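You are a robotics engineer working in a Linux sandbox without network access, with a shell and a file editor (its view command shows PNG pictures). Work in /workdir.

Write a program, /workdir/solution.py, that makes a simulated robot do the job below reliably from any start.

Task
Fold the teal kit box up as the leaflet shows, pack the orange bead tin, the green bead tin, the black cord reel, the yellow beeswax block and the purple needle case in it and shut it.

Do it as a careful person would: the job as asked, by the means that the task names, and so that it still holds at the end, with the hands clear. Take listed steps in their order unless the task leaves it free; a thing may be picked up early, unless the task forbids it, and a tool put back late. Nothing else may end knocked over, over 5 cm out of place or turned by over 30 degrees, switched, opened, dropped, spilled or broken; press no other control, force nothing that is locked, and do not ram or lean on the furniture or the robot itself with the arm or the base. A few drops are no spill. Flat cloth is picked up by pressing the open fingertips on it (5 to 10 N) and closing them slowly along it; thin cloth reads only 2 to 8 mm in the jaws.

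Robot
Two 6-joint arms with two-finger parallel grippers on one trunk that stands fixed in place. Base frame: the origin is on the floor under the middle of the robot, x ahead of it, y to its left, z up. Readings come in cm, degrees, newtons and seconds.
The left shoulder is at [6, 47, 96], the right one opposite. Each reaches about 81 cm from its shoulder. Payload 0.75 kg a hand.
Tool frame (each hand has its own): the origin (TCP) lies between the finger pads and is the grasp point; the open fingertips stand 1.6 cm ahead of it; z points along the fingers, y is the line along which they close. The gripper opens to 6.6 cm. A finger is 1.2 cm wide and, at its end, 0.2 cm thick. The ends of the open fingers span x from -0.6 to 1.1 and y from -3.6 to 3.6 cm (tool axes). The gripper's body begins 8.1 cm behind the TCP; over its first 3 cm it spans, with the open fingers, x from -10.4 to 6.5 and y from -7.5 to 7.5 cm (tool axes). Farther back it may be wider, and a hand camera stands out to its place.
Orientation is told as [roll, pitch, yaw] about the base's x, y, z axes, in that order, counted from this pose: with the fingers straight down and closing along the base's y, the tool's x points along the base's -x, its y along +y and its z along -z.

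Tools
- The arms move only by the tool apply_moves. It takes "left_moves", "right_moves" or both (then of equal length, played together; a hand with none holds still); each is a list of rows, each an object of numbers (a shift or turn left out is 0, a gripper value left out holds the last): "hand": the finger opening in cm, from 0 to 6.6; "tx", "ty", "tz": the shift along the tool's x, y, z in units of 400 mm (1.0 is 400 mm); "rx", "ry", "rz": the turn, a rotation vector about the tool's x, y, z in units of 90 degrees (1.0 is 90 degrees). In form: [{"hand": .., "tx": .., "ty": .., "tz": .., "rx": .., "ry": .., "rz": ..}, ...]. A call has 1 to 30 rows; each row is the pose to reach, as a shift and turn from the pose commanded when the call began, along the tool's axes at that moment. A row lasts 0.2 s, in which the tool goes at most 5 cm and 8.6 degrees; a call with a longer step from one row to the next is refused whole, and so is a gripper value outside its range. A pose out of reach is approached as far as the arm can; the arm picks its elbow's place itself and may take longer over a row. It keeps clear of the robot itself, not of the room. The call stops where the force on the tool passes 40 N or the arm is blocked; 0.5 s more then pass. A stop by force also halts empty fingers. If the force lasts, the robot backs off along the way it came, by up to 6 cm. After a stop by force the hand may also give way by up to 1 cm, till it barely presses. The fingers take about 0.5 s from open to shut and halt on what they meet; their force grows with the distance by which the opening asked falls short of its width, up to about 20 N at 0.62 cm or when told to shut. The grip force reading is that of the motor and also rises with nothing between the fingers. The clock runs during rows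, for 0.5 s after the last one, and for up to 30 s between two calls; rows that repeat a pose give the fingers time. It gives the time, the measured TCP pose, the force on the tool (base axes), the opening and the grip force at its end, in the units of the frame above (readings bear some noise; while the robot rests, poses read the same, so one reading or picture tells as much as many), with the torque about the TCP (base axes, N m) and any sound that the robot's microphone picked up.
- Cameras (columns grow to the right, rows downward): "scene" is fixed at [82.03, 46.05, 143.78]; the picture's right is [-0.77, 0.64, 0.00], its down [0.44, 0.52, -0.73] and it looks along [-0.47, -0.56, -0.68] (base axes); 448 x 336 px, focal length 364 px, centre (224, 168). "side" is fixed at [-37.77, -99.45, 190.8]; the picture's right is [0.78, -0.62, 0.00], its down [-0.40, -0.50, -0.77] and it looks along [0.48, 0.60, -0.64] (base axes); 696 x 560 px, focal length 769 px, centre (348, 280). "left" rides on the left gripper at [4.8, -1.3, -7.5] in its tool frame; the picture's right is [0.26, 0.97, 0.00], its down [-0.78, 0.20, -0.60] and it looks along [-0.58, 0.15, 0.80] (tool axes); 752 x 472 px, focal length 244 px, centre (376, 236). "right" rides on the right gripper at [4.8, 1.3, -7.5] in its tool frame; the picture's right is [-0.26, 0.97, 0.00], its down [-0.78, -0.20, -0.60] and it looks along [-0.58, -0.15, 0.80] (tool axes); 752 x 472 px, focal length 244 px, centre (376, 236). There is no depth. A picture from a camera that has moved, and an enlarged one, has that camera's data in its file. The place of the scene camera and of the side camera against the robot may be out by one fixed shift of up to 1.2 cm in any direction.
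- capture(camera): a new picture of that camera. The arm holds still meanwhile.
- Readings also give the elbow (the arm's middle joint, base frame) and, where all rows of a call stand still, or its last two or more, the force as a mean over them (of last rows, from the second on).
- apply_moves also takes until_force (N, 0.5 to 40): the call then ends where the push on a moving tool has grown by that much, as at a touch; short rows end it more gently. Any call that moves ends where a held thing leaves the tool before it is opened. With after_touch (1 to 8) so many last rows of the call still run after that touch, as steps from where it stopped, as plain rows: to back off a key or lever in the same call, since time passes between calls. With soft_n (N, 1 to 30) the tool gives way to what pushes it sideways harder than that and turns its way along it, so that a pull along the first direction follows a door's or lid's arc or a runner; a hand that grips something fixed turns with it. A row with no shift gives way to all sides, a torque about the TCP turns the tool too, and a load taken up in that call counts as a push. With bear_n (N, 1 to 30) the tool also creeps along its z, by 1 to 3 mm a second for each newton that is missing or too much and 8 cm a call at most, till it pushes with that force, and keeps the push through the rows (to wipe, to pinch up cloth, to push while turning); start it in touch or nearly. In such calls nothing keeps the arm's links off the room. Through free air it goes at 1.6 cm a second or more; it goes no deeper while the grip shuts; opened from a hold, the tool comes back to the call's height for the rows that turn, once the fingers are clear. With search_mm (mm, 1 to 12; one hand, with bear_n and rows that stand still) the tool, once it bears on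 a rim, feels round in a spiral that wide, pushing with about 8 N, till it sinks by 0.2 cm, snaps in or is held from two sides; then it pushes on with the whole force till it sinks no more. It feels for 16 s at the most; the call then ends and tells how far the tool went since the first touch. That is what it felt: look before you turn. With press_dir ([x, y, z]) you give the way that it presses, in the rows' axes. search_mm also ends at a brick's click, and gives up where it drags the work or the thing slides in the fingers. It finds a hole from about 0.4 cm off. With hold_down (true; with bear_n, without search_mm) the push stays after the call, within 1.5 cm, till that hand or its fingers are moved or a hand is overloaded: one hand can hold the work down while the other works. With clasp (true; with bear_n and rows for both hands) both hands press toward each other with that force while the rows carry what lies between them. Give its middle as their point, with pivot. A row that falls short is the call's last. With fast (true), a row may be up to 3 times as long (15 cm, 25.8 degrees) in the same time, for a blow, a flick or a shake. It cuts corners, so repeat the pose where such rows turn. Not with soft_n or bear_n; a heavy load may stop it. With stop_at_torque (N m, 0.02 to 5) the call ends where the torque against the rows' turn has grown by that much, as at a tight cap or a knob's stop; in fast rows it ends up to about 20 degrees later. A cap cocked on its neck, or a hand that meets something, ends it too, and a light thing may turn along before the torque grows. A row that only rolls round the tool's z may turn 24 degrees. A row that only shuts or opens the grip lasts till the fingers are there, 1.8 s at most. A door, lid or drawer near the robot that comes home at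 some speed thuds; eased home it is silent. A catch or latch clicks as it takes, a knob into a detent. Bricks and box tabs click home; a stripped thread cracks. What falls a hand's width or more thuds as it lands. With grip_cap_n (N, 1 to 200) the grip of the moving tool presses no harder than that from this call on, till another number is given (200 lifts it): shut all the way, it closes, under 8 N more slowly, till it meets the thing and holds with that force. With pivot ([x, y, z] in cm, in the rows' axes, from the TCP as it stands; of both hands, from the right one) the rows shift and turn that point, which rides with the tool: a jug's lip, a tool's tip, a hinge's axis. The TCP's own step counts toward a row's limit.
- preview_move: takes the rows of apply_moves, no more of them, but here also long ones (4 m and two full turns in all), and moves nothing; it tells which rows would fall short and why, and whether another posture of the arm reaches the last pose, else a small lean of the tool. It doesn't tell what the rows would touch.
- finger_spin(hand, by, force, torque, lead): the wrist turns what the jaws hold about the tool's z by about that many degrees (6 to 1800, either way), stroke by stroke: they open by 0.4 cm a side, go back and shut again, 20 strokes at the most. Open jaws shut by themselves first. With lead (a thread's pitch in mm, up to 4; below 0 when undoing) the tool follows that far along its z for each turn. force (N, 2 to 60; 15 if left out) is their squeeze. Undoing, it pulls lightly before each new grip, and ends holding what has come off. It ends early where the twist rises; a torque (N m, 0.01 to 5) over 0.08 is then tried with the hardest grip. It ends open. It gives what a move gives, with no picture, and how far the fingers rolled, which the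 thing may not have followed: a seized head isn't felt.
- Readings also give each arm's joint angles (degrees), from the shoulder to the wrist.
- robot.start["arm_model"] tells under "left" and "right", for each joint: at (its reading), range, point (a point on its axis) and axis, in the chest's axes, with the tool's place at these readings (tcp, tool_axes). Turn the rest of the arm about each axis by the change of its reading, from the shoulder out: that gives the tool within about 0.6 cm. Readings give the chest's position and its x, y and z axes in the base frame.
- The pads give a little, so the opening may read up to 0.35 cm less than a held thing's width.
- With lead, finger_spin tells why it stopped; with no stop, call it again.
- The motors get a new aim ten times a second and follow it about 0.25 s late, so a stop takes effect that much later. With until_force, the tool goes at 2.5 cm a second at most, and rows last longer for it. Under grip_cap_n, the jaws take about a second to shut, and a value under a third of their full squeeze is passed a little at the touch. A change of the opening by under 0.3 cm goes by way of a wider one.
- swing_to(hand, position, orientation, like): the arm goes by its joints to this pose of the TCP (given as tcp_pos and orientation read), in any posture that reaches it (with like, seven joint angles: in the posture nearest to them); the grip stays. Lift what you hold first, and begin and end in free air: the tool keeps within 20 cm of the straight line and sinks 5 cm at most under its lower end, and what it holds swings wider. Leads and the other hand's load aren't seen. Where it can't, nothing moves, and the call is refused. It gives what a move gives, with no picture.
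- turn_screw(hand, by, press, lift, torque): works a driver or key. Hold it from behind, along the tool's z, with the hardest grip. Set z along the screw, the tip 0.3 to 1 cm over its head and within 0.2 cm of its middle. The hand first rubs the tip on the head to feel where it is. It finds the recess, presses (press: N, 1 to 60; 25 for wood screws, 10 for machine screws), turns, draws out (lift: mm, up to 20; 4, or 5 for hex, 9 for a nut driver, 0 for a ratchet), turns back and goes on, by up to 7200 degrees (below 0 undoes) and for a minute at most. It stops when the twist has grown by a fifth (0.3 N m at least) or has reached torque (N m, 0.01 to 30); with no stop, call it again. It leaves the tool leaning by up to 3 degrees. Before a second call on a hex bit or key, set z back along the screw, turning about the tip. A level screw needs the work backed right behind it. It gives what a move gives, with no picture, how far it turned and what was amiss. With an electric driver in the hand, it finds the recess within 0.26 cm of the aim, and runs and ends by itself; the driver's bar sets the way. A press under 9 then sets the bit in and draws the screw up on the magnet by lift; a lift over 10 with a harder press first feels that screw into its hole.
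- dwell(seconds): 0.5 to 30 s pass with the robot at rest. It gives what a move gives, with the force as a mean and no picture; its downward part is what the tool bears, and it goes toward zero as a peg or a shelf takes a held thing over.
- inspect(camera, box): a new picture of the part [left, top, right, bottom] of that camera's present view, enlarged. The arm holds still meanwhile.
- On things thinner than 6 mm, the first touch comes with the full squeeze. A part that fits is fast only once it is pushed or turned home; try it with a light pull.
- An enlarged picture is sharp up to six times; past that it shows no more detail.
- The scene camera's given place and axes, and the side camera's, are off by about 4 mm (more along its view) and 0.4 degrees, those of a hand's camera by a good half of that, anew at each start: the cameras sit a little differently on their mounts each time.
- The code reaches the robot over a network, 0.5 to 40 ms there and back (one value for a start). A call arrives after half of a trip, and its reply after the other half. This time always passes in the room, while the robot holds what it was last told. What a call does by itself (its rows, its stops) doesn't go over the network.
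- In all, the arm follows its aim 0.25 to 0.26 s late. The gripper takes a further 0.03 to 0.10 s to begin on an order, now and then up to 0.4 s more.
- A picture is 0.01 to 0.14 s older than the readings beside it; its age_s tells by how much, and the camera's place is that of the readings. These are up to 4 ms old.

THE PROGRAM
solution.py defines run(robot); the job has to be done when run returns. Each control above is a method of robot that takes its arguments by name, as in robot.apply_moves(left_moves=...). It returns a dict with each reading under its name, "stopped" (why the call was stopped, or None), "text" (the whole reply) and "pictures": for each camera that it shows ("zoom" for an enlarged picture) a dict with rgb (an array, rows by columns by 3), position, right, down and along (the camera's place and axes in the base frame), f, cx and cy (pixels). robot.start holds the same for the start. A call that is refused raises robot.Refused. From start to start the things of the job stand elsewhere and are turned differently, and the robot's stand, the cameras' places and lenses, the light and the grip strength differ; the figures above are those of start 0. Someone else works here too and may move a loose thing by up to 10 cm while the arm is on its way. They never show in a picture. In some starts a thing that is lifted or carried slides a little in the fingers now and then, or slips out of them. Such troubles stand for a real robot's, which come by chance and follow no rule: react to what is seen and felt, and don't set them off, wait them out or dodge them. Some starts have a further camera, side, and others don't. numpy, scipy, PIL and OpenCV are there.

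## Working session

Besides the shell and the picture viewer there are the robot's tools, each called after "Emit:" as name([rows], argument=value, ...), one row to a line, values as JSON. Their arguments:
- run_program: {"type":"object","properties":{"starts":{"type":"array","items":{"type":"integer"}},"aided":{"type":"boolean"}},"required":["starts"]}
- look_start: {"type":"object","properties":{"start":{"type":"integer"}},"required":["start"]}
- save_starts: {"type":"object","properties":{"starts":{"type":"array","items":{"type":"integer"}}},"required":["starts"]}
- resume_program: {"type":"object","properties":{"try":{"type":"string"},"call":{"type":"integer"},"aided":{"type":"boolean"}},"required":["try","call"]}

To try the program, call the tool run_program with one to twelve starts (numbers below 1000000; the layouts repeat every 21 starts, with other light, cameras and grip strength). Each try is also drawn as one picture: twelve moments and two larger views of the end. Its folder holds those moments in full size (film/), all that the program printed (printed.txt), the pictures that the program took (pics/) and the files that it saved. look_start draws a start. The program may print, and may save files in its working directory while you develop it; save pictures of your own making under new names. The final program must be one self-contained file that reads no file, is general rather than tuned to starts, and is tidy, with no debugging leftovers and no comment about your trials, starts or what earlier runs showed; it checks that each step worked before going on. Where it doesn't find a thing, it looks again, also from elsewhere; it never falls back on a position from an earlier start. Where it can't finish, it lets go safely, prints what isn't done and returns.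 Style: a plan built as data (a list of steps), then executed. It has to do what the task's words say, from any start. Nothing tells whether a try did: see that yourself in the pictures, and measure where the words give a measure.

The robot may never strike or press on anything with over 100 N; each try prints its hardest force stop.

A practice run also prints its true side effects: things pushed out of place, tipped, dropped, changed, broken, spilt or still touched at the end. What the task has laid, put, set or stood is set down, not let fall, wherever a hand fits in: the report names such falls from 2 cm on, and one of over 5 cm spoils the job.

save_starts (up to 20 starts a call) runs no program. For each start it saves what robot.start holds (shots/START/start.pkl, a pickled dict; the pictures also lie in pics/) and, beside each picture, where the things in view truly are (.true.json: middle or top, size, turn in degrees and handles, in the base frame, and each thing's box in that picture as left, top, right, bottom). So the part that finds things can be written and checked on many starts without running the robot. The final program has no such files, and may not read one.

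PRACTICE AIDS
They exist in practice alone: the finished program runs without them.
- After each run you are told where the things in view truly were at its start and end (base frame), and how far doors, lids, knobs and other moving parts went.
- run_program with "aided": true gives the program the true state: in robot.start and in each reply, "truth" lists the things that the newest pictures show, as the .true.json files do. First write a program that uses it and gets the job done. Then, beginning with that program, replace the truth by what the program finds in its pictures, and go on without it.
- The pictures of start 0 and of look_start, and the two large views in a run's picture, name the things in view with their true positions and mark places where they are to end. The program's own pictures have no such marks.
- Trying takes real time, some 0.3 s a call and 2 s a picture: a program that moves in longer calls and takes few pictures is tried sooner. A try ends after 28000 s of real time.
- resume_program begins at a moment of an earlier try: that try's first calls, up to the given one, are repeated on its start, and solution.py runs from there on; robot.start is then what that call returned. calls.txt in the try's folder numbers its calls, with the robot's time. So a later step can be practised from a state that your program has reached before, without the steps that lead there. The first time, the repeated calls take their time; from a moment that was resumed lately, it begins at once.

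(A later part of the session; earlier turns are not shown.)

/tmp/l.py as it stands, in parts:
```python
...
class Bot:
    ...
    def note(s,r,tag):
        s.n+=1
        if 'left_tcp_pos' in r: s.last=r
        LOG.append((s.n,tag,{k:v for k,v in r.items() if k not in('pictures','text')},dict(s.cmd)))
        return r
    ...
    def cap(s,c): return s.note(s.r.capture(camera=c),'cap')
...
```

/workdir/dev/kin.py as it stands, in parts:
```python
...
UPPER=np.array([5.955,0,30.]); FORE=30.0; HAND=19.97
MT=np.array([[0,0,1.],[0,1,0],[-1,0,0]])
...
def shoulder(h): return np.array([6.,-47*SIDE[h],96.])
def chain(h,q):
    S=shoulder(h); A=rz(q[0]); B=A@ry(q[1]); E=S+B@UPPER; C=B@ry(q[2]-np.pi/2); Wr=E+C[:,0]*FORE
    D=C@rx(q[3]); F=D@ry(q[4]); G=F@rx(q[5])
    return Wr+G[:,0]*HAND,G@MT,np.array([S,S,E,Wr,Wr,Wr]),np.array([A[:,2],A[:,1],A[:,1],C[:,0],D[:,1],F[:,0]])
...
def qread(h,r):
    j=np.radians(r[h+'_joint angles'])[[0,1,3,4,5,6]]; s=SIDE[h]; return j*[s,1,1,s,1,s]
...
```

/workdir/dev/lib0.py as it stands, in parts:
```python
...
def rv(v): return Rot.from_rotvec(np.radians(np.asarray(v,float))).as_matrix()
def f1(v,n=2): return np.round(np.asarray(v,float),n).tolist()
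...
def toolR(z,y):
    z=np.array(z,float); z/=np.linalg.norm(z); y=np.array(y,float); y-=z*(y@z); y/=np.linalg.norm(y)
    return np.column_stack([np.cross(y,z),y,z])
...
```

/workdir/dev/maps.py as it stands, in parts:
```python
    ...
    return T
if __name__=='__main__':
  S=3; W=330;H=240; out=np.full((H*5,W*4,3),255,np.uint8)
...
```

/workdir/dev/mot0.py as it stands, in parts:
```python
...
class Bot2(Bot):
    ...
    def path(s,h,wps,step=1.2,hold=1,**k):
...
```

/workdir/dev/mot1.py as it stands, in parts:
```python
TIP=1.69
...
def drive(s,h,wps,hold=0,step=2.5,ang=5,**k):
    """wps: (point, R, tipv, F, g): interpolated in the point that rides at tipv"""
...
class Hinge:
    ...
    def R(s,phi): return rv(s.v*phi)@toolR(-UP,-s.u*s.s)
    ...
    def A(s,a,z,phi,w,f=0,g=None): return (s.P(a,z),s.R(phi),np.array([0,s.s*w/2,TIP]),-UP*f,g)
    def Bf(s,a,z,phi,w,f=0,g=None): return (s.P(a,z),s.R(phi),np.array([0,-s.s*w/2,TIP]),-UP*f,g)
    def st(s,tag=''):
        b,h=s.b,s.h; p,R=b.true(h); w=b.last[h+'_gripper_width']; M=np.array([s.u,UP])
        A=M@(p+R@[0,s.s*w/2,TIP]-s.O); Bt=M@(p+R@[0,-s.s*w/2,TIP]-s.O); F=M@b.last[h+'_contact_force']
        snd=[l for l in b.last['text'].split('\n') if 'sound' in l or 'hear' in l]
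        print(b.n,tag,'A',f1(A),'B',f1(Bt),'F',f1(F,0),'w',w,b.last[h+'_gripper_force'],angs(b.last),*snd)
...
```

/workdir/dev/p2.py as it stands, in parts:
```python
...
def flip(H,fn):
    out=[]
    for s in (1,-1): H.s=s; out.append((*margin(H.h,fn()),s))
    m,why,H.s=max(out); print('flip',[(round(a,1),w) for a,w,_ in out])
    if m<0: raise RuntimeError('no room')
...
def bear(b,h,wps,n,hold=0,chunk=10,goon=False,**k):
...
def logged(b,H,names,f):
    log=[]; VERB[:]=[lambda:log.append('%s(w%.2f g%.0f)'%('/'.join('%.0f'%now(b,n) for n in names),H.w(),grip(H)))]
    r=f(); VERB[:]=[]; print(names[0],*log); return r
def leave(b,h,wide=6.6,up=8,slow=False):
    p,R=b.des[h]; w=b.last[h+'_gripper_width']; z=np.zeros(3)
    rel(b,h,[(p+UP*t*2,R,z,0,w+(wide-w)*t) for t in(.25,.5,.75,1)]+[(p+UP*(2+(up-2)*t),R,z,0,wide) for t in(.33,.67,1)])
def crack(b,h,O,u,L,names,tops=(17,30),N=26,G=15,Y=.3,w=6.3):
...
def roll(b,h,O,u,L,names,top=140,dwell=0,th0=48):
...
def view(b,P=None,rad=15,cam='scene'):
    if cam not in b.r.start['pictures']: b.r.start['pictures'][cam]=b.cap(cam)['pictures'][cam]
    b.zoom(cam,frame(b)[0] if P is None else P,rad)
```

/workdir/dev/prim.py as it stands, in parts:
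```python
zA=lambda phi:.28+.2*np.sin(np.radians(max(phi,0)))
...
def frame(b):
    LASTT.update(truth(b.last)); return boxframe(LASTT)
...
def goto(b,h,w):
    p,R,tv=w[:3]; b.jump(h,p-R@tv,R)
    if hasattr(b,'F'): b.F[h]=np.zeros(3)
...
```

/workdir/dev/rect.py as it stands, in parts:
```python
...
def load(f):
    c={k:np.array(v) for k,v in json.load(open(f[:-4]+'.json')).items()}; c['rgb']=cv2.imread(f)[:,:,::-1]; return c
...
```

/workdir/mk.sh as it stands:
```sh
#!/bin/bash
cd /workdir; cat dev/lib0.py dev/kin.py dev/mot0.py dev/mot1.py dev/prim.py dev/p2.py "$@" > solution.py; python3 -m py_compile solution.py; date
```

```bash
cd /workdir && cat dev/p2.py dev/e23.py; cat dev/show.py
```

```text
import re
VERB=[]
def blockpts(xs,ys,zs): return [(x,y,z) for x in xs for y in ys for z in zs]
BODY=np.array(blockpts((-2.7,1.9),(-7.6,0,7.6),(-7.1,-9.9))+blockpts((4,6.6),(-3.3,3.3),(-6.8,-9.3))+blockpts((-11.9,-8),(-2.7,2.7),(-9.2,-13.6))+blockpts((-4.3,2.5),(-3,3),(-14,-18,-23)))
QLO=np.radians([-170,-100,5,-172,-102,-172]); QHI=np.radians([170,67,175,172,123,172])
def margin(h,poses):
    m=9.; q0=None; why=''
    for P,R,tv,*_ in poses:
        p=P-R@tv; q=ik(h,p,R,q0)
        if q is None: return -99,'reach'
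        if q0 is not None and abs(q-q0).max()>2.5: return -50,'wrap'
        q0=q; X=p+BODY@R.T
        c={'joint':np.degrees(min((q-QLO).min(),(QHI-q).min()))/5,'reach':57-np.linalg.norm(p-R[:,2]*HAND-shoulder(h)),'platform':np.maximum(X[:,0]-20.5,X[:,2]-83.5).min(),'leaflet':np.maximum(65+(X[:,2]-74)*.3-X[:,0],X[:,1]-22).min(),'mat':np.maximum(np.maximum(38-X[:,0],37-X[:,1]),X[:,2]-83).min()}
        k=min(c,key=c.get)
        if c[k]<m: m,why=c[k],k
    return m,why
def flip(H,fn):
    out=[]
    for s in (1,-1): H.s=s; out.append((*margin(H.h,fn()),s))
    m,why,H.s=max(out); print('flip',[(round(a,1),w) for a,w,_ in out])
    if m<0: raise RuntimeError('no room')
def resync(b,h): b.cmd[h]=b.pose(h); b.qd[h]=b.qm(h); b.des[h]=b.true(h); b.dir[h]*=0; b.F[h]=np.zeros(3)
def bear(b,h,wps,n,hold=0,chunk=10,goon=False,**k):
    out=[(P-R@tv,R,g) for P,R,tv,_,g in wps]; out+=[out[-1]]*hold
    while out:
        p0,Ra=b.des[h]; pc,Rc=b.cmd[h]; off=pc-p0; D=Rc@Ra.T
        ps,out=out[:chunk],out[chunk:]
        rows=b.rows(h,[(p+off,D@R,g) for p,R,g in ps])
        r=b.note(b.r.apply_moves(**{h+'_moves':rows},bear_n=n,press_dir=f1(Rc.T@-UP,3),hold_down=True,**k),'bear')
        b.cmd[h]=(ps[-1][0]+off,D@ps[-1][1]); b.des[h]=ps[-1][:2]
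        if VERB: VERB[0]()
        if r['stopped']:
            print('STOPPED',r['stopped'][:70]); resync(b,h); m=re.search(r'row (\d+)',r['stopped'])
            if not(goon and m and 'held' in r['stopped']): break
            i=int(m[1])-1; b.des[h]=ps[max(0,i-1)][:2]; out=ps[max(i,1):]+out
    return r
def rel(b,h,wps,**k):
    p0,Ra=b.des[h]; pc,Rc=b.cmd[h]; off=pc-p0; D=Rc@Ra.T
    r=b.play(h,[(P-R@tv+off,D@R,g) for P,R,tv,_,g in wps],**k); P,R,tv=wps[-1][:3]; b.des[h]=(P-R@tv,R)
    if r['stopped']: resync(b,h)
    return r
def edge(L,th): t=np.radians(th); return np.array([L*np.cos(t)+.14*np.sin(t),.14+L*np.sin(t)-.14*np.cos(t)])
def tips(H):
    b,h=H.b,H.h; p,R=b.true(h); w=H.w(); M=np.array([H.u,UP])
    return M@(p+R@[0,H.s*w/2,TIP]-H.O),M@(p+R@[0,-H.s*w/2,TIP]-H.O)
def grip(H): return H.b.last[H.h+'_gripper_force']
def logged(b,H,names,f):
    log=[]; VERB[:]=[lambda:log.append('%s(w%.2f g%.0f)'%('/'.join('%.0f'%now(b,n) for n in names),H.w(),grip(H)))]
    r=f(); VERB[:]=[]; print(names[0],*log); return r
def leave(b,h,wide=6.6,up=8,slow=False):
    p,R=b.des[h]; w=b.last[h+'_gripper_width']; z=np.zeros(3)
    rel(b,h,[(p+UP*t*2,R,z,0,w+(wide-w)*t) for t in(.25,.5,.75,1)]+[(p+UP*(2+(up-2)*t),R,z,0,wide) for t in(.33,.67,1)])
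def crack(b,h,O,u,L,names,tops=(17,30),N=26,G=15,Y=.3,w=6.3):
    c,B=frame(b); H=Hinge(b,h,c+B@O,B@u); t0=-4.5; L=edge(L,sum(now(b,n) for n in names))[0]; x=L+.5
    flip(H,lambda:[H.A(x-w,z,t,w) for z in(0,8) for t in (-4,15,max(tops))])
    goto(b,h,H.Bf(x,8,t0,w)); b.drive(h,[H.Bf(x,1.5,t0,w,g=w),H.Bf(x,.05,t0,w)],hold=1)
    bear(b,h,[H.Bf(x,0,t0,w)],2,hold=2)
    for k in range(4):
        d=tips(H)[1][0]-(L-.1)
        if d<.1: break
        d=min(d+.7,1.4) if k==0 else .5
        bear(b,h,[H.Bf(x-d*t,0,t0,w) for t in(.3,.6,1)],2,hold=2); x-=d
    f=-2.3; a=x-w; H.st('slid')
    bear(b,h,[H.Bf(x,0,t,w) for t in (-3.7,-3,-2.6)]+[H.A(a,.3,f,w)],10,hold=1)
    bear(b,h,[H.A(a,.3,f,w)],N,hold=3)
    for n,top in enumerate(tops):
        order=H.w()-(G/33 if n==0 else .62)
        for k in range(4):
            bear(b,h,[H.A(a,.3,f,w,g=order)],N,hold=2); H.st('tight')
            if grip(H)>G-4: break
            order-=max(.31,(G-grip(H))/33); f+=.3
        w=H.w()
        r=logged(b,H,names,lambda:bear(b,h,[H.A(a,zA(t),t,w-.6*(max(t,0)/32)**2) for t in np.arange(f+1.5,top+.1,1.5)],N,hold=1,chunk=7))
        if n+1==len(tops) or r['stopped']: break
        f=-1.8; wo=min(6.6,w+.3); bear(b,h,[H.A(a,zA(t),t,wo,g=wo) for t in np.linspace(top,f,int(top/5)+2)],N,hold=1,goon=True); H.st('back')
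    leave(b,h); H.st('up')
def roll(b,h,O,u,L,names,top=140,dwell=0,th0=48):
    c,B=frame(b); H=Hinge(b,h,c+B@O,B@u); e=edge(L,sum(now(b,n) for n in names)); f=th0-90; w=3.4
    zb=max(.12,e[1]-1.9); x=e[0]-(e[1]-zb)/np.tan(np.radians(th0-5))-.2
    flip(H,lambda:[H.Bf(x+3,6,f,w),H.Bf(e[0]+1,0,f,w)]+[held(H,t,2.5,0) for t in(48,70,90,115,top)])
    goto(b,h,H.Bf(x+3,6,f,w)); b.drive(h,[H.Bf(e[0]+1.2,1.5+zb,f,w,g=w),H.Bf(e[0]+.6,zb,f,w),H.Bf(x,zb,f,w)],hold=1,step=1); H.st('scoop')
    s=max(2.2,min(L-1.1,x+.1)); b.drive(h,[H.Bf(x,zb,f,w,g=0)],hold=2); H.st('grip')
    if H.w()>.1:
        b.drive(h,[held(H,th0,s,0),held(H,top,s,0)],hold=1,ang=6); H.st('over')
        if dwell: b.note(b.r.dwell(seconds=dwell),'dwell')
        b.drive(h,[held(H,88,s,0),held(H,88,s,0,3),held(H,88,9,0)],ang=7); H.st('free')
    else: b.drive(h,[H.Bf(x+3,6,f,w,g=w)])
def carry(b,h,sx,c1,yaw1):
    c,B=frame(b); H=Hinge(b,h,c+B@[sx*8.65,0,0],B@[sx,0,0]); B1=rv([0,0,yaw1]); H1=Hinge(b,h,np.array([*c1,74.])+B1@[sx*8.65,0,0],B1@[sx,0,0])
    H.s=H1.s=min((1,-1),key=lambda s:max(abs(ik(h,K.O+UP*4,toolR(-UP,-K.u*s))[5]) for K in (H,H1)))
    goto(b,h,held(H,90,9,0)); b.drive(h,[held(H,84,7,0,4),held(H,84,2.8,0)],hold=1); b.drive(h,[held(H,84,2.8,0,0)],hold=2); H.st('grip')
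    b.drive(h,[held(H,90,3,0),held(H1,90,3,0)],hold=2,ang=7); b.drive(h,[held(H1,88,2.8,0,3),held(H1,88,2.8,0),held(H1,88,9,0)]); H1.st('carried'); b.cap(h)
def ear(b,h,sx,sy,N=14,A=(2.0,-3.0),dwell=0):
    name=('left' if sx<0 else 'right')+(' front' if sy<0 else ' back')+' ear'
    c,B=frame(b); O=c+B@[sx*8.65,sy*6.1,0]; I=B@[-sx,0,0]; Fw=B@[0,sy,0]; A=np.array(A); PA=O+I*A[0]+Fw*A[1]
    path=np.array([(-2.1,2.1),(-1.1,2.75),(.3,3.2),(1.9,2.9),(3.2,1.3),(3.6,-.6),(3.2,-1.9),A+(.55,.3)])
    t=np.r_[0,np.cumsum(np.linalg.norm(np.diff(path,axis=0),axis=1))]; tt=np.linspace(0,t[-1],200); Bs=np.c_[np.interp(tt,t,path[:,0]),np.interp(tt,t,path[:,1])]-A
    ws=np.minimum(6.6,np.linalg.norm(Bs,axis=1)); an=np.unwrap(np.arctan2(Bs[:,1],Bs[:,0])); keep=[0]
    lean=np.interp(range(200),[0,50,170,199],[-18,-18,12,12]); phi=np.interp(range(200),[0,120,199],[9,10,3])
    for i in range(200):
        if np.hypot(np.degrees(an[i]-an[keep[-1]]),lean[i]-lean[keep[-1]])>5 or abs(ws[i]-ws[keep[-1]])>.45 or i==199: keep.append(i)
    def pose(i,s,z=.3,g=None):
        u=I*np.cos(an[i])+Fw*np.sin(an[i]); lat=I*np.sin(an[i])-Fw*np.cos(an[i])
        R=rv(np.cross(u,UP)*phi[i])@rv(np.cross(UP,lat)*lean[i])@toolR(-UP,-u*s); return (PA+UP*(z+.6*abs(np.sin(np.radians(lean[i])))),R,np.array([0,s*ws[i]/2,TIP]),None,g)
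    def cost(s):
        q=np.array([ik(h,PA+UP*2,pose(i,s)[1])[5] for i in keep]); return np.abs(np.unwrap(q)).max()
    H=Hinge(b,h,O,I); flip(H,lambda:[pose(i,H.s) for i in keep]); s=H.s
    goto(b,h,pose(0,s,8)); b.drive(h,[pose(0,s,6,6.6),pose(0,s,1.5),pose(0,s)],hold=1); bear(b,h,[pose(0,s)],N,hold=3); H.st('down')
    g=6.6; rows=[]
    for i in keep[1:]:
        if abs(ws[i]-g)>.3: g=ws[i]
        rows.append(pose(i,s,.3,g))
    logged(b,H,[name,name.split()[0]+' side'],lambda:bear(b,h,rows,N,hold=2,goon=True,chunk=6))
    if dwell: b.note(b.r.dwell(seconds=dwell),'dwell')
    back=[i for i in keep if ws[i]>3.6][-1]
    rel(b,h,[pose(i,s,.3+2.5*(k+1)/len(keep[keep.index(back):]),ws[i]) for k,i in enumerate(keep[keep.index(back):][::-1])]+[pose(back,s,z) for z in(4.5,7,9)]); H.st('up')

def run(robot):
    b=Bot2(robot,DQ9); b.F={h:np.zeros(3) for h in SIDE}; b.cap('side'); frame(b); b.cap('left')
    try: main(b,'left')
    finally: b.save()
def view(b,P=None,rad=15,cam='scene'):
    if cam not in b.r.start['pictures']: b.r.start['pictures'][cam]=b.cap(cam)['pictures'][cam]
    b.zoom(cam,frame(b)[0] if P is None else P,rad)
def main(b,h):
    IW=['inner wall','wall top']
    roll(b,h,[0,-11.0,0],[0,-1,0],4.5,IW); b.cap(h); view(b)
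import sys,pickle
exec(open('dev/lib0.py').read()); exec(open('dev/kin.py').read()); exec(open('dev/mot0.py').read())
run,lo,hi=sys.argv[1],int(sys.argv[2]),int(sys.argv[3]); h=sys.argv[4] if len(sys.argv)>4 else 'left'; T={}
import glob
for n,tag,r,cmd in pickle.load(open(glob.glob('runs/%s*/log.pkl'%run)[0],'rb')):
    T.update(truth(r))
    if not lo<=n<=hi or h+"_tcp_pos" not in r: continue
    c,B=boxframe(T); q=ik(h,np.array(r[h+'_tcp_pos']),rpy2R(r[h+'_orientation']),qread(h,r))+np.radians(DQ9[h]); p,R=fk(h,q); w=r[h+'_gripper_width']
    print(n,tag,f1(B.T@(p+R@[0,w/2,1.69]-c)),f1(B.T@(p+R@[0,-w/2,1.69]-c)),'z',f1(B.T@R[:,2]),'F',f1(B.T@r[h+'_contact_force'],0),'w',w,r[h+'_gripper_force'],angs(r))
```

Emit:
resume_program(try="030_start9", call=198, aided=true)

```text
start 9: the program ran to its end; ended at 424 s after 9 calls; force stops 1, the hardest at 54 N; side effects: none; picture: runs/031_start9/film.png
truly, at the start (base frame, cm): teal kit box middle [37.9, 7.4, 74.1], turned -82.0 degrees; orange bead tin middle [39.0, -19.6, 75.0], turned 92.0 degrees; teal kit box inside top [38.1, 7.4, 74.3], turned -82.0 degrees; green bead tin middle [28.4, -14.0, 75.0], turned 93.0 degrees; black cord reel middle [47.0, -20.6, 75.1], turned -157.0 degrees; yellow beeswax block middle [52.5, -11.2, 74.9], turned -32.0 degrees; purple needle case middle [38.1, -11.8, 74.8], turned -72.0 degrees; teal kit box front wall middle [29.4, 6.2, 74.1], turned to -0.0 degrees (shut 90.0, open 0.0); teal kit box wall top middle [27.0, 5.8, 74.1], turned to -0.0 degrees (shut 90.0, open 0.0); teal kit box right side middle [39.4, -3.4, 74.1], turned to 0.0 degrees (shut 90.0, open 0.0); teal kit box inner wall middle [24.5, 5.5, 74.1], turned to 0.0 degrees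 (shut 90.0, open 0.0); teal kit box right front ear middle [30.7, -4.5, 74.1], turned to -0.0 degrees (shut 90.0, open 0.0); teal kit box back wall middle [46.4, 8.5, 74.1], turned to -0.0 degrees (shut 90.0, open 0.0); teal kit box left side middle [36.4, 18.1, 74.1], turned to 0.0 degrees (shut 90.0, open 0.0); teal kit box left front ear middle [27.7, 16.8, 74.1], turned to -0.0 degrees (shut 90.0, open 0.0); teal kit box right back ear middle [47.8, -2.2, 74.1], turned to 0.0 degrees (shut 90.0, open 0.0)
truly, at the end (base frame, cm): teal kit box middle [46.4, 20.3, 74.2], turned -133.0 degrees; orange bead tin middle [39.0, -19.6, 75.0], turned 92.0 degrees; teal kit box inside top [46.5, 20.2, 74.3], turned -133.0 degrees; green bead tin middle [28.4, -14.0, 75.0], turned 93.0 degrees; black cord reel middle [47.0, -20.6, 75.1], turned -157.0 degrees; yellow beeswax block middle [52.5, -11.2, 74.9], turned -32.0 degrees; purple needle case middle [37.1, -14.1, 74.8], turned -39.0 degrees; teal kit box inner wall middle [36.6, 29.5, 74.7], turned to -0.6 degrees (shut 90.0, open 0.0); teal kit box wall top middle [38.3, 27.9, 74.2], turned to 11.6 degrees (shut 90.0, open 0.0); teal kit box front wall middle [40.1, 26.2, 74.2], turned to -0.3 degrees (shut 90.0, open 0.0); teal kit box left front ear middle [45.7, 29.6, 76.6], turned to 73.5 degrees (shut 90.0, open 0.0); teal kit box right front ear middle [37.2, 20.1, 76.8], turned to 80.1 degrees (shut 90.0, open 0.0); red warp roller middle [47.8, 44.1, 77.0], turned -90.0 degrees; teal kit box left side middle [52.5, 26.8, 76.3], turned to 83.5 degrees (shut 90.0, open 0.0); teal kit box right side middle [40.1, 13.7, 76.3], turned to 78.8 degrees (shut 90.0, open 0.0); green cloth roller middle [47.8,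 51.3, 77.0], turned -90.0 degrees
truly, parts that move: teal kit box front wall turns from 90 (shut) to 0 (open) degrees: -0 at the start, -0.3 to 0.1 on the way, -0.3 at the end; teal kit box wall top turns from 90 (shut) to 0 (open) degrees: -0 at the start, -0 to 33.8 on the way, 11.6 at the end; teal kit box right side turns from 90 (shut) to 0 (open) degrees: 0 at the start, 0 to 85.6 on the way, 78.8 at the end; teal kit box inner wall turns from 90 (shut) to 0 (open) degrees: 0 at the start, -1.3 to 14.5 on the way, -0.6 at the end; teal kit box right front ear turns from 90 (shut) to 0 (open) degrees: -0 at the start, -0 to 135.4 on the way, 80.1 at the end; teal kit box back wall turns from 90 (shut) to 0 (open) degrees: -0 at the start, -0 to 0.1 on the way, -0 at the end; teal kit box left side turns from 90 (shut) to 0 (open) degrees: 0 at the start, 0 to 83.7 on the way, 83.5 at the end; teal kit box left front ear turns from 90 (shut) to 0 (open) degrees: -0 at the start, -0 to 73.7 on the way, 73.5 at the end
flip [(-50, 'wrap'), (np.float64(1.2), 'platform')]
STOPPED stopped in row 9 (left hand): the force on the tool passed its limit at 54 N (the readings are from after the stop); the commanded pose is now the measured one
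4 scoop A [2.94, 2.49] B [5.49, 0.25] F [0.0, 4.0] w 3.39 0.1 LS84 RS79 LF74 RF80 WT12 IW-1 | [45.4, 22.5, 74.2] y-130.0 t0
5 grip A [2.08, 1.3] B [2.08, 1.3] F [4.0, 3.0] w 0.0 26.0 LS84 RS79 LF74 RF80 WT12 IW-1 | [46.4, 20.3, 74.2] y-133.0 t0
```

View /workdir/start0/pics/000_scene.png

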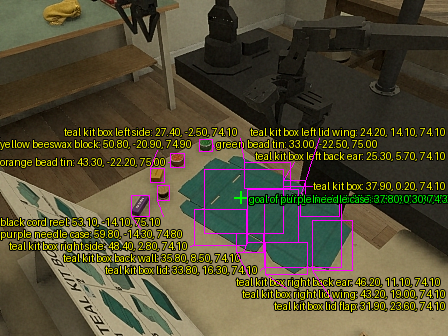

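View /workdir/runs/031_start9/film.png

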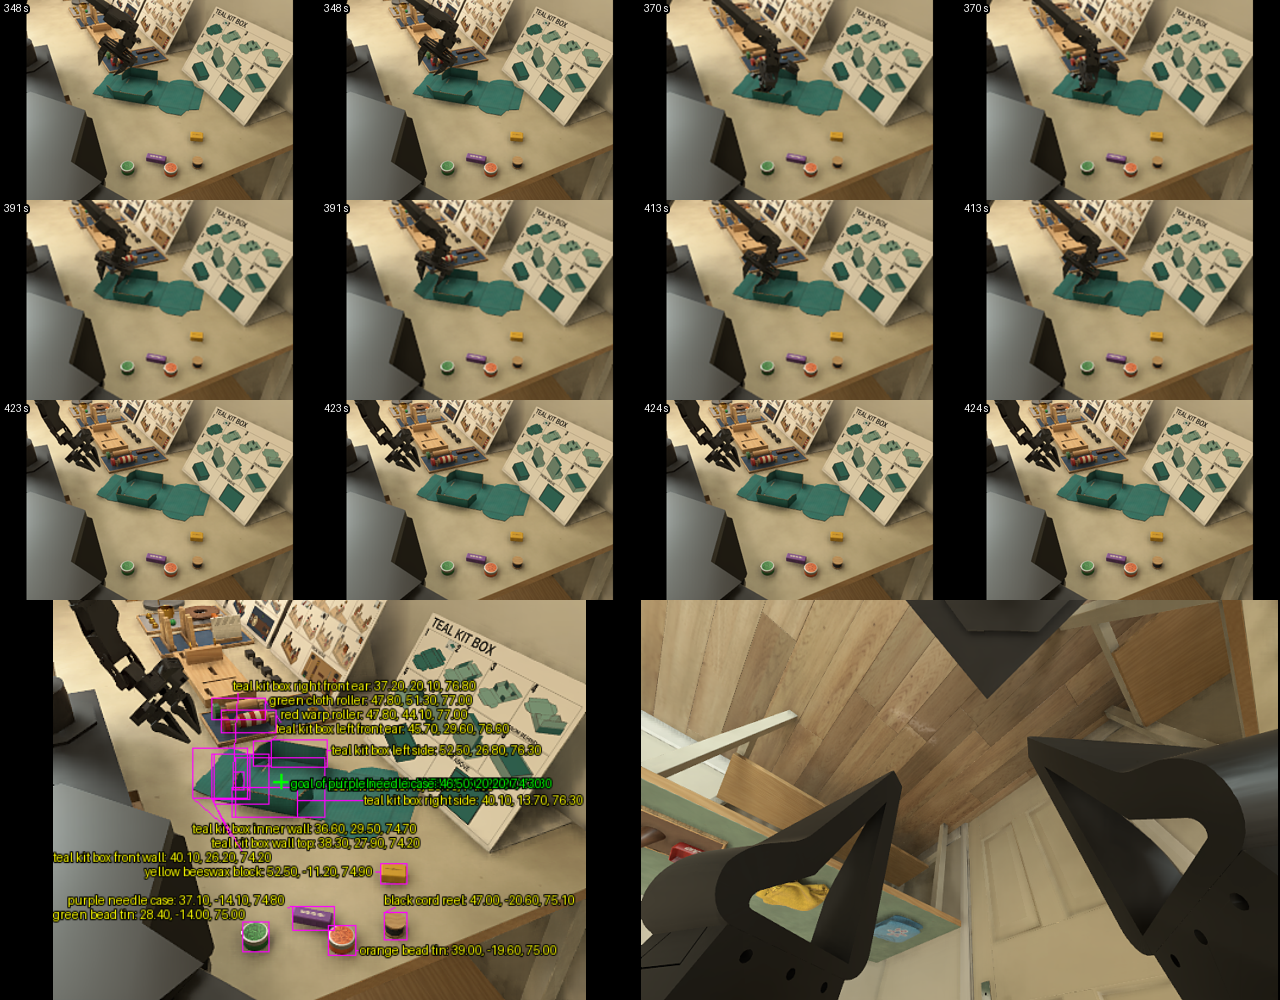

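```bash
cd /workdir && ls runs/031_start9 runs/031_start9/pics | tail -30; python3 dev/show.py 031 0 10; tail -12 runs/031_start9/calls.txt
```

```text
runs/031_start9:
calls.txt
film
film.png
log.pkl
pics
printed.txt
solution.py

runs/031_start9/pics:
239_left.json
239_left.png
240_side.json
240_side.png
241_left.json
241_left.png
246_left.json
246_left.png
247_scene.json
247_scene.png
248_zoom.json
248_zoom.png
3 swing [-0.15, -18.73, 4.99] [-0.18, -13.79, 9.36] z [-0.01, 0.66, -0.75] F [-2.0, 3.0, -2.0] w 6.6 0.0 LS84 RS79 LF74 RF80 WT12 IW-1 | [45.4, 22.5, 74.2] y-130.0 t0
4 play [-0.07, -16.49, 0.25] [-0.09, -13.94, 2.49] z [-0.01, 0.66, -0.75] F [-1.0, -0.0, 4.0] w 3.39 0.1 LS84 RS79 LF74 RF80 WT12 IW-1 | [45.4, 22.5, 74.2] y-130.0 t0
5 play [-0.31, -15.3, 1.3] [-0.31, -15.3, 1.3] z [-0.04, 0.67, -0.74] F [1.0, -4.0, 3.0] w 0.0 26.0 LS84 RS79 LF74 RF80 WT12 IW-1 | [46.4, 20.3, 74.2] y-133.0 t0
6 play [-0.19, -19.37, 6.38] [-0.3, -16.88, 8.67] z [-0.04, 0.68, -0.74] F [-1.0, 4.0, -5.0] w 3.39 0.1 LS84 RS79 LF74 RF80 WT12 IW-1 | [46.4, 20.3, 74.2] y-133.0 t0
196 413.0 s apply_moves
197 414.9 s apply_moves
198 415.0 s capture
199 415.0 s capture
200 415.1 s capture
201 418.7 s swing_to
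202 421.0 s apply_moves
203 422.1 s apply_moves
204 423.4 s apply_moves
205 423.4 s capture
206 423.5 s capture
207 423.5 s inspect
```

```bash
cd /workdir && python3 - <<'E'
s=open('dev/p2.py').read()
s=s.replace("def crack(b,h,O,u,L,names,tops=(17,30),N=26,G=15,Y=.3,w=6.3):","def crack(b,h,O,u,L,names,tops=(17,30),N=26,G=15,Y=.3,w=6.3,dwell=0):")
s=s.replace("    leave(b,h); H.st('up')\ndef roll","    if dwell: b.note(b.r.dwell(seconds=dwell),'dwell'); H.st('dwelt')\n    leave(b,h); H.st('up')\ndef roll")
s=s.replace("zb=max(.12,e[1]-1.9)","zb=max(.35,e[1]-1.9)")
s=s.replace("b.drive(h,[H.Bf(e[0]+1.2,1.5+zb,f,w,g=w),H.Bf(e[0]+.6,zb,f,w),H.Bf(x,zb,f,w)],hold=1,step=1)","b.drive(h,[H.Bf(e[0]+1.2,1.2+zb,f,w,g=w)]); b.drive(h,[H.Bf(e[0]+.6,zb,f,w),H.Bf(x,zb,f,w)],hold=1,step=.4)")
s+='''
def lever(b,h,O,u,a,path,names,N=18,dwell=0,f0=-3):
    """A pinned at a; path: (tilt, opening) pairs"""
    c,B=frame(b); H=Hinge(b,h,c+B@O,B@u); w=6.6
    flip(H,lambda:[H.A(a,9,f0,w),H.A(a,0,f0,w)]+[H.A(a,.3,*p) for p in path])
    goto(b,h,H.A(a,10,f0,w)); b.drive(h,[H.A(a,1.5,f0,w,g=w)]); b.drive(h,[H.A(a,.5,f0,w)],hold=1,step=.5); bear(b,h,[H.A(a,.3,f0,w)],N,hold=3); H.st('down')
    rows=[]; g=w; p0=np.array([f0,w])
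    for p in path:
        n=int(max(abs(p[0]-p0[0])/2.5,abs(p[1]-p0[1])/.16,1))
        for t in np.arange(1,n+1)/n:
            f,o=p0+(p-p0)*t
            if abs(o-g)>.305: g=o
            rows.append(H.A(a,zA(f),f,o,g=g))
        p0=np.array(p)
    logged(b,H,names,lambda:bear(b,h,rows,N,hold=1,chunk=4,goon=True)); H.st('end')
    if dwell: b.note(b.r.dwell(seconds=dwell),'dwell')
    f=path[-1][0]; bear(b,h,[H.A(a,zA(t),t,o,g=o) for t,o in zip(np.linspace(f,f*.4,6),np.linspace(g+.4,6.6,6))],N,goon=True)
    leave(b,h,up=10); H.st('up')
'''
open('dev/p2.py','w').write(s)
E
cat > dev/e24.py <<'E'
def main(b,h):
    IW=['inner wall','wall top']
    crack(b,h,[0,-11.0,0],[0,-1,0],4.5,IW,tops=(24,),dwell=15); b.cap(h)
    roll(b,h,[0,-11.0,0],[0,-1,0],4.5,IW,dwell=30); b.cap(h); view(b)
E
./mk.sh dev/e24.py
```

```text
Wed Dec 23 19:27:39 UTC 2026
```

Emit:
resume_program(try="030_start9", call=198, aided=true)

```text
start 9: the program ran to its end; ended at 495 s after 26 calls; force stops 1, the hardest at 54 N; side effects: kit box inner is still touched; picture: runs/032_start9/film.png
truly, at the start (base frame, cm): teal kit box middle [37.9, 7.4, 74.1], turned -82.0 degrees; orange bead tin middle [39.0, -19.6, 75.0], turned 92.0 degrees; teal kit box inside top [38.1, 7.4, 74.3], turned -82.0 degrees; green bead tin middle [28.4, -14.0, 75.0], turned 93.0 degrees; black cord reel middle [47.0, -20.6, 75.1], turned -157.0 degrees; yellow beeswax block middle [52.5, -11.2, 74.9], turned -32.0 degrees; purple needle case middle [38.1, -11.8, 74.8], turned -72.0 degrees; teal kit box front wall middle [29.4, 6.2, 74.1], turned to -0.0 degrees (shut 90.0, open 0.0); teal kit box wall top middle [27.0, 5.8, 74.1], turned to -0.0 degrees (shut 90.0, open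 0.0); teal kit box right side middle [39.4, -3.4, 74.1], turned to 0.0 degrees (shut 90.0, open 0.0); teal kit box inner wall middle [24.5, 5.5, 74.1], turned to 0.0 degrees (shut 90.0, open 0.0); teal kit box right front ear middle [30.7, -4.5, 74.1], turned to -0.0 degrees (shut 90.0, open 0.0); teal kit box back wall middle [46.4, 8.5, 74.1], turned to -0.0 degrees (shut 90.0, open 0.0); teal kit box left side middle [36.4, 18.1, 74.1], turned to 0.0 degrees (shut 90.0, open 0.0); teal kit box left front ear middle [27.7, 16.8, 74.1], turned to -0.0 degrees (shut 90.0, open 0.0); teal kit box right back ear middle [47.8, -2.2, 74.1], turned to 0.0 degrees (shut 90.0, open 0.0)
truly, at the end (base frame, cm): teal kit box middle [47.5, 19.6, 74.2], turned -133.0 degrees; orange bead tin middle [39.0, -19.6, 75.0], turned 92.0 degrees; teal kit box inside top [47.7, 19.5, 74.3], turned -133.0 degrees; green bead tin middle [28.4, -14.0, 75.0], turned 93.0 degrees; black cord reel middle [47.0, -20.6, 75.1], turned -157.0 degrees; yellow beeswax block middle [52.5, -11.2, 74.9], turned -32.0 degrees; purple needle case middle [37.1, -14.1, 74.8], turned -39.0 degrees; teal kit box inner wall middle [38.1, 28.4, 76.0], turned to 7.5 degrees (shut 90.0, open 0.0); teal kit box wall top middle [39.5, 27.1, 74.5], turned to 29.2 degrees (shut 90.0, open 0.0); teal kit box front wall middle [41.3, 25.5, 74.2], turned to 2.6 degrees (shut 90.0, open 0.0); teal kit box left front ear middle [46.8, 28.9, 76.6], turned to 73.5 degrees (shut 90.0, open 0.0); teal kit box right front ear middle [38.4, 19.4, 76.8], turned to 80.1 degrees (shut 90.0, open 0.0); teal kit box right side middle [41.3, 13.0, 76.3], turned to 78.7 degrees (shut 90.0, open 0.0); teal kit box left side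 middle [53.6, 26.1, 76.3], turned to 83.4 degrees (shut 90.0, open 0.0); red warp roller middle [47.8, 44.1, 77.0], turned -90.0 degrees; teal kit box left back ear middle [56.9, 19.8, 76.5], turned to 74.8 degrees (shut 90.0, open 0.0)
truly, parts that move: teal kit box front wall turns from 90 (shut) to 0 (open) degrees: -0 at the start, -0.1 to 2.6 on the way, 2.6 at the end; teal kit box wall top turns from 90 (shut) to 0 (open) degrees: -0 at the start, -0 to 36.9 on the way, 29.2 at the end; teal kit box right side turns from 90 (shut) to 0 (open) degrees: 0 at the start, 0 to 78.8 on the way, 78.7 at the end; teal kit box inner wall turns from 90 (shut) to 0 (open) degrees: 0 at the start, -0.9 to 12 on the way, 7.5 at the end; teal kit box right front ear turns from 90 (shut) to 0 (open) degrees: -0 at the start, -0 to 80.2 on the way, 80.1 at the end; teal kit box back wall turns from 90 (shut) to 0 (open) degrees: -0 at the start, -0 to -0 on the way, -0 at the end; teal kit box left side turns from 90 (shut) to 0 (open) degrees: 0 at the start, 0 to 83.5 on the way, 83.4 at the end; teal kit box left front ear turns from 90 (shut) to 0 (open) degrees: -0 at the start, -0 to 73.6 on the way, 73.5 at the end
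flip [(np.float64(0.9), 'mat'), (np.float64(1.5), 'mat')]
7 slid A [-2.4, 0.45] B [3.92, 0.06] F [7.0, 5.0] w 6.33 0.9 LS84 RS79 LF74 RF80 LB75 WT12 IW-1 | [45.6, 22.2, 74.2] y-130.0 t0
10 tight A [-2.86, 0.29] B [3.44, 0.06] F [14.0, 28.0] w 6.3 13.0 LS84 RS79 LF74 RF80 LB75 WT12 | [45.9, 21.9, 74.2] y-130.0 t0
inner wall 5/22(w6.18 g9) 10/32(w5.97 g2) 12/37(w5.85 g0)
14 dwelt A [-2.87, 0.4] B [2.5, 2.7] F [11.0, 28.0] w 5.85 0.0 LS84 RS79 LF74 RF80 LB75 WT37 IW12 | [45.9, 21.9, 74.2] y-131.0 t0
15 up A [-2.36, 5.61] B [3.61, 8.44] F [0.0, -4.0] w 6.6 0.1 LS84 RS79 LF74 RF80 LB75 WT18 | [45.9, 21.9, 74.2] y-130.0 t0
flip [(-50, 'wrap'), (np.float64(1.3), 'joint')]
STOPPED stopped in row 8 (left hand): the force on the tool passed its limit at 54 N (the readings are from after the stop); the commanded pose is now the measured one
19 scoop A [2.72, 2.49] B [5.28, 0.27] F [-1.0, 3.0] w 3.39 0.0 LS84 RS79 LF74 RF80 WT18 | [45.9, 21.9, 74.2] y-130.0 t0
20 grip A [1.64, 1.66] B [1.86, 1.46] F [6.0, 6.0] w 0.3 32.7 LS84 RS79 LF74 RF80 LB75 WT18 IW2 | [47.1, 20.1, 74.2] y-132.0 t0
21 over A [0.79, 2.93] B [1.03, 2.81] F [3.0, 2.0] w 0.27 33.4 LS84 RS79 LF74 RF80 LB75 FW1 WT29 IW8 | [47.3, 19.9, 74.1] y-132.0 t0
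23 free A [0.36, 3.23] B [0.57, 3.11] F [-2.0, 0.0] w 0.24 32.7 LS83 RS79 LF74 RF80 LB75 FW2 WT29 IW8 | [47.5, 19.6, 74.1] y-133.0 t0
```

```bash
cd /workdir && python3 - <<'E'
import pickle,numpy as np
exec(open('dev/lib0.py').read()); exec(open('dev/kin.py').read())
for run in('031','032'):
  for n,tag,r,cmd in pickle.load(open('runs/%s_start9/log.pkl'%run,'rb')):
    if r.get('stopped') or (run=='032' and 16<n<22):
        q=qread('left',r); p,R,O,Z=chain('left',q); print(run,n,tag,f1(np.degrees(q),0),'wrist',f1(O[3],1),'d',f1(np.linalg.norm(O[3]-O[0])),'elbow',f1(O[2],1),'dummy',f1(p+R@[-11.9,0,-11],1),r['left_contact_force'])
E
ls runs/032_start9/film | tail -12
```

```text
031 4 play [-19.0, 22.0, 156.0, -157.0, 40.0, 88.0] wrist [22.8, 41.3, 91.5] d 18.24 elbow [22.0, 41.6, 121.5] dummy [34.9, 46.5, 84.6] [0.2, 0.8, 4.2]
032 17 swing [-19.0, 4.0, 157.0, -144.0, 25.0, 72.0] wrist [22.8, 41.2, 97.3] d 17.79 elbow [13.4, 44.5, 125.6] dummy [35.0, 46.4, 90.5] [4.5, -0.6, -4.1]
032 18 play [-20.0, 19.0, 156.0, -155.0, 36.0, 85.0] wrist [23.1, 40.9, 92.6] d 18.49 elbow [20.5, 41.8, 122.4] dummy [35.3, 45.9, 85.6] [-3.1, 1.1, 3.8]
032 19 play [-20.0, 22.0, 154.0, -158.0, 38.0, 86.0] wrist [23.5, 40.5, 91.6] d 19.2 elbow [21.7, 41.2, 121.6] dummy [35.6, 45.7, 84.7] [0.5, -0.5, 2.9]
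032 20 play [-22.0, 23.0, 151.0, -157.0, 36.0, 86.0] wrist [25.0, 39.3, 91.5] d 20.99 elbow [21.9, 40.6, 121.3] dummy [37.4, 44.2, 84.8] [-5.7, 3.2, 6.0]
032 21 play [-26.0, 15.0, 140.0, -95.0, 6.0, 19.0] wrist [29.4, 35.5, 96.2] d 26.05 elbow [18.1, 41.0, 123.4] dummy [40.2, 41.8, 88.2] [-3.1, 0.6, 1.5]
00_415s.png
01_415s.png
02_452s.png
03_452s.png
04_452s.png
05_494s.png
06_494s.png
07_495s.png
08_495s.png
09_495s.png
10_495s.png
11_495s.png
```

View /workdir/runs/032_start9/film.png

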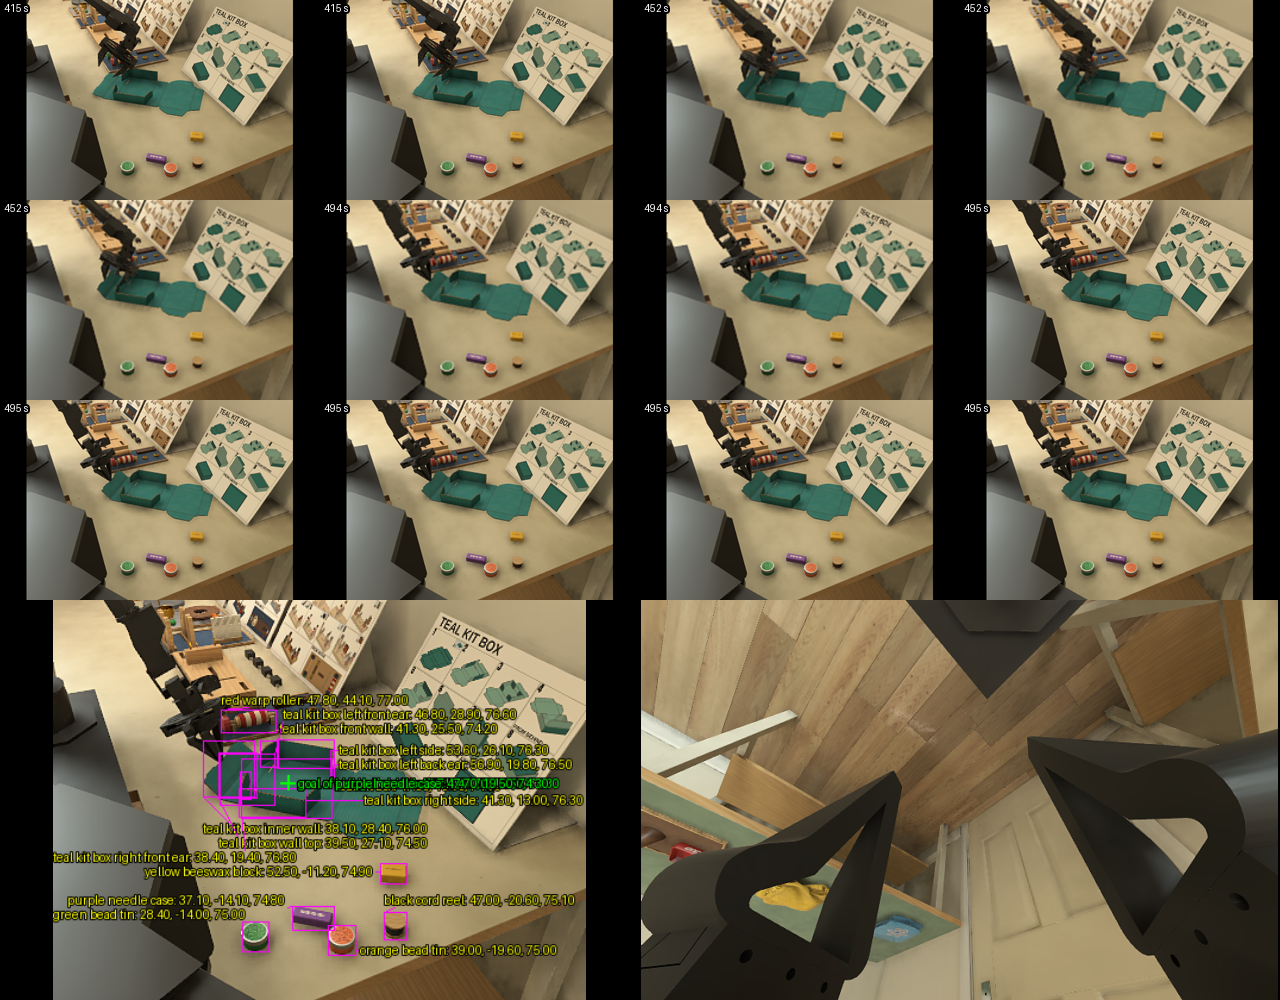

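```bash
cd /workdir && cat > dev/feas.py <<'E'
import numpy as np
exec(open('dev/lib0.py').read()); exec(open('dev/kin.py').read())
UP=np.array([0,0,1.]); TIP=1.69
def blockpts(xs,ys,zs): return [(x,y,z) for x in xs for y in ys for z in zs]
BODY=np.array(blockpts((-2.7,1.9),(-7.6,7.6),(-7.1,-9.9))+blockpts((6.6,),(-3.3,3.3),(-6.8,-9.3))+blockpts((-11.9,),(-2.7,2.7),(-9.2,-13.6))+blockpts((-4.3,2.5),(-3,3),(-14,-23)))
def vik(h,p,R):
    w=p-R[...,2]*HAND-shoulder(h); r=np.hypot(w[...,0],w[...,1]); d=np.hypot(r,w[...,2]); L=np.linalg.norm(UPPER); off=np.arctan2(UPPER[0],UPPER[2])
    q0=np.arctan2(w[...,1],w[...,0]); ac=lambda v:np.arccos(np.clip(v,-1,1))
    q1=np.arctan2(r,w[...,2])-ac((L*L+d*d-FORE*FORE)/(2*L*d))-off; q2=np.pi-ac((L*L+FORE*FORE-d*d)/(2*L*FORE))+off
    C=Rot.from_euler('ZY',np.stack([q0,q1+q2-np.pi/2],-1).reshape(-1,2)).as_matrix().reshape(R.shape)
    M=np.swapaxes(C,-1,-2)@R@MT.T
    return np.stack([q0,q1,q2,np.arctan2(M[...,1,0],-M[...,2,0]),ac(M[...,0,0]),np.arctan2(M[...,0,1],M[...,0,2])],-1),d
def marg(h,C,Y,poses,ye=-26):
    p=np.array([a for a,_ in poses]); R=np.array([a for _,a in poses]); B=Rot.from_euler('z',Y[:,None],degrees=True).as_matrix()
    P=np.einsum('nij,kj->nki',B,p)+np.c_[C,np.full(len(C),74.)][:,None]; RR=np.einsum('nij,kjl->nkil',B,R)
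    q,d=vik(h,P,RR); q=np.degrees(np.unwrap(q,axis=1)); X=P[:,:,None]+np.einsum('nkij,mj->nkmi',RR,BODY)
    m=[(170-abs(q[...,5]))/5,(120-abs(q[...,3]))/5,(123-q[...,4])/5,(q[...,4]-18)/5,(67-q[...,1])/5,56.5-d,d-25,np.maximum(X[...,0]-21,X[...,2]-84).min(-1),np.maximum(65+(X[...,2]-74)*.3-X[...,0],X[...,1]-ye-48).min(-1),np.maximum(np.maximum(38-X[...,0],ye+62-X[...,1]),X[...,2]-83).min(-1)]
    return np.min([a.min(1) for a in m],0)
def hp(O,u,s,a,z,phi,lat):
    u=np.array(u,float); R=rv(np.cross(u,UP)*phi)@toolR(-UP,-u*s); return np.array(O)+u*a+UP*z-R@[0,s*lat,TIP],R
def panel(O,u,L,top=50):
    return [[[hp(O,u,s,L-5.8,z,f,3.15) for z,f in((8,0),(0,-4),(0,15),(0,32))] for s in(1,-1)],
            [[hp(O,u,s,a,z,f,l) for a,z,f,l in((L+2,6,-42,-1.7),(L,0,-42,-1.7),(1.5,2,-20,0),(0,8,0,0),(-1,2,25,0),(-1.5,1.5,top,0))] for s in(1,-1)]]
def earp(sx,sy):
    out=[]
    for s in(1,-1):
        I=np.array([-sx,0,0.]); Fw=np.array([0,sy,0.]); PA=np.array([sx*8.65,sy*6.1,0])+I*2-Fw*3; l=[]
        for an,lean,w in((129,-18,6.6),(105,-18,6.4),(75,-2,5),(40,12,2),(28,12,.6)):
            a=np.radians(an); u=I*np.cos(a)+Fw*np.sin(a); lat=I*np.sin(a)-Fw*np.cos(a); R=rv(np.cross(u,UP)*9)@rv(np.cross(UP,lat)*lean)@toolR(-UP,-u*s); l.append((PA-R@[0,s*w/2,TIP],R))
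        out.append(l)
    return [out]
OPS={'LS':panel([-8.65,0,0],[-1,0,0],4.35),'RS':panel([8.65,0,0],[1,0,0],4.35),'ears':sum([earp(a,b) for a in(1,-1) for b in(1,-1)],[]),
 'front':panel([0,-11,0],[0,-1,0],4.5)+[[[hp([0,-6.4,0],[0,-1,0],s,-2,0,f,3) for f in(-25,0,25,50)] for s in(1,-1)]],
 'LW':panel([-8.15,17.5,0],[-1,0,0],3.6),'RW':panel([8.15,17.5,0],[1,0,0],3.6),'flap':panel([0,22.55,0],[0,1,0],3.6)}
if __name__=='__main__':
    xs=np.arange(26,60,3.); ys=np.arange(0,44,3.); yw=np.arange(-180,180,15.)
    G=np.array(np.meshgrid(xs,ys,yw,indexing='ij')).reshape(3,-1).T
    for ye in(-26,-10):
        M={k:np.min([np.max([marg('left',G[:,:2],G[:,2],v,ye) for v in op],0) for op in ops],0) for k,ops in OPS.items()}
        out=np.array([(0,-15.8),(8.3,-15.5),(13,-11),(13,11),(11.75,21),(6.6,26.15)]); out=np.r_[out,out*[-1,1]]
        W=np.einsum('nij,kj->nki',Rot.from_euler('z',G[:,2:],degrees=True).as_matrix()[:,:2,:2],out)+G[:,None,:2]
        free=(W[...,1]>ye+22).all(1)&(W[...,0]>22).all(1)&(W[...,0]<65).all(1)&((W[...,1]<ye+62)|(W[...,0]<37)).all(1)
        print('ye',ye,'free',free.sum())
        for grp in(['LS','RS','ears'],['front'],['LW','RW','flap'],['LW'],['RW'],['flap'],['LS','RS','ears','front'],['front','LW','RW','flap'],list(OPS)):
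            m=np.min([M[k] for k in grp],0); ok=(m>0)&free; i=np.argsort(-np.where(free,m,-99))[:4]
            print(grp,ok.sum(),'yaws',sorted(set(G[ok,2].astype(int).tolist())),[(*G[j].astype(int).tolist(),round(float(m[j]),1)) for j in i])
E
time python3 dev/feas.py
```

```text
ye -26 free 4
['LS', 'RS', 'ears'] 0 yaws [] [(38, 21, -90, -6.5), (38, 18, -90, -9.1), (38, 15, -90, -11.7), (38, 12, -90, -14.4)]
['front'] 0 yaws [] [(38, 21, -90, -7.4), (38, 18, -90, -7.4), (38, 12, -90, -7.4), (38, 15, -90, -7.4)]
['LW', 'RW', 'flap'] 0 yaws [] [(38, 21, -90, -21.4), (38, 18, -90, -22.4), (38, 15, -90, -23.6), (38, 12, -90, -24.8)]
['LW'] 0 yaws [] [(38, 21, -90, -6.4), (38, 18, -90, -6.8), (38, 15, -90, -8.7), (38, 12, -90, -10.7)]
['RW'] 0 yaws [] [(38, 21, -90, -16.0), (38, 18, -90, -18.2), (38, 15, -90, -20.5), (38, 12, -90, -22.8)]
['flap'] 0 yaws [] [(38, 21, -90, -21.4), (38, 18, -90, -22.4), (38, 15, -90, -23.6), (38, 12, -90, -24.8)]
['LS', 'RS', 'ears', 'front'] 0 yaws [] [(38, 21, -90, -7.4), (38, 18, -90, -9.1), (38, 15, -90, -11.7), (38, 12, -90, -14.4)]
['front', 'LW', 'RW', 'flap'] 0 yaws [] [(38, 21, -90, -21.4), (38, 18, -90, -22.4), (38, 15, -90, -23.6), (38, 12, -90, -24.8)]
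['LS', 'RS', 'ears', 'front', 'LW', 'RW', 'flap'] 0 yaws [] [(38, 21, -90, -21.4), (38, 18, -90, -22.4), (38, 15, -90, -23.6), (38, 12, -90, -24.8)]
ye -10 free 4
['LS', 'RS', 'ears'] 0 yaws [] [(38, 27, -90, -1.6), (38, 36, -90, -2.7), (38, 33, -90, -2.7), (38, 30, -90, -2.7)]
['front'] 0 yaws [] [(38, 27, -90, -7.4), (38, 30, -90, -7.9), (38, 33, -90, -10.9), (38, 36, -90, -13.9)]
['LW', 'RW', 'flap'] 0 yaws [] [(38, 36, -90, -17.7), (38, 33, -90, -18.2), (38, 30, -90, -18.8), (38, 27, -90, -19.6)]
['LW'] 0 yaws [] [(38, 27, -90, -1.7), (38, 30, -90, -1.9), (38, 33, -90, -4.3), (38, 36, -90, -6.0)]
['RW'] 0 yaws [] [(38, 36, -90, -5.9), (38, 33, -90, -7.8), (38, 30, -90, -9.7), (38, 27, -90, -11.8)]
['flap'] 0 yaws [] [(38, 36, -90, -17.7), (38, 33, -90, -18.2), (38, 30, -90, -18.8), (38, 27, -90, -19.6)]
['LS', 'RS', 'ears', 'front'] 0 yaws [] [(38, 27, -90, -7.4), (38, 30, -90, -7.9), (38, 33, -90, -10.9), (38, 36, -90, -13.9)]
['front', 'LW', 'RW', 'flap'] 0 yaws [] [(38, 36, -90, -17.7), (38, 33, -90, -18.2), (38, 30, -90, -18.8), (38, 27, -90, -19.6)]
['LS', 'RS', 'ears', 'front', 'LW', 'RW', 'flap'] 0 yaws [] [(38, 36, -90, -17.7), (38, 33, -90, -18.2), (38, 30, -90, -18.8), (38, 27, -90, -19.6)]
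real	0m5.978s
user	0m5.690s
sys	0m0.281s
```

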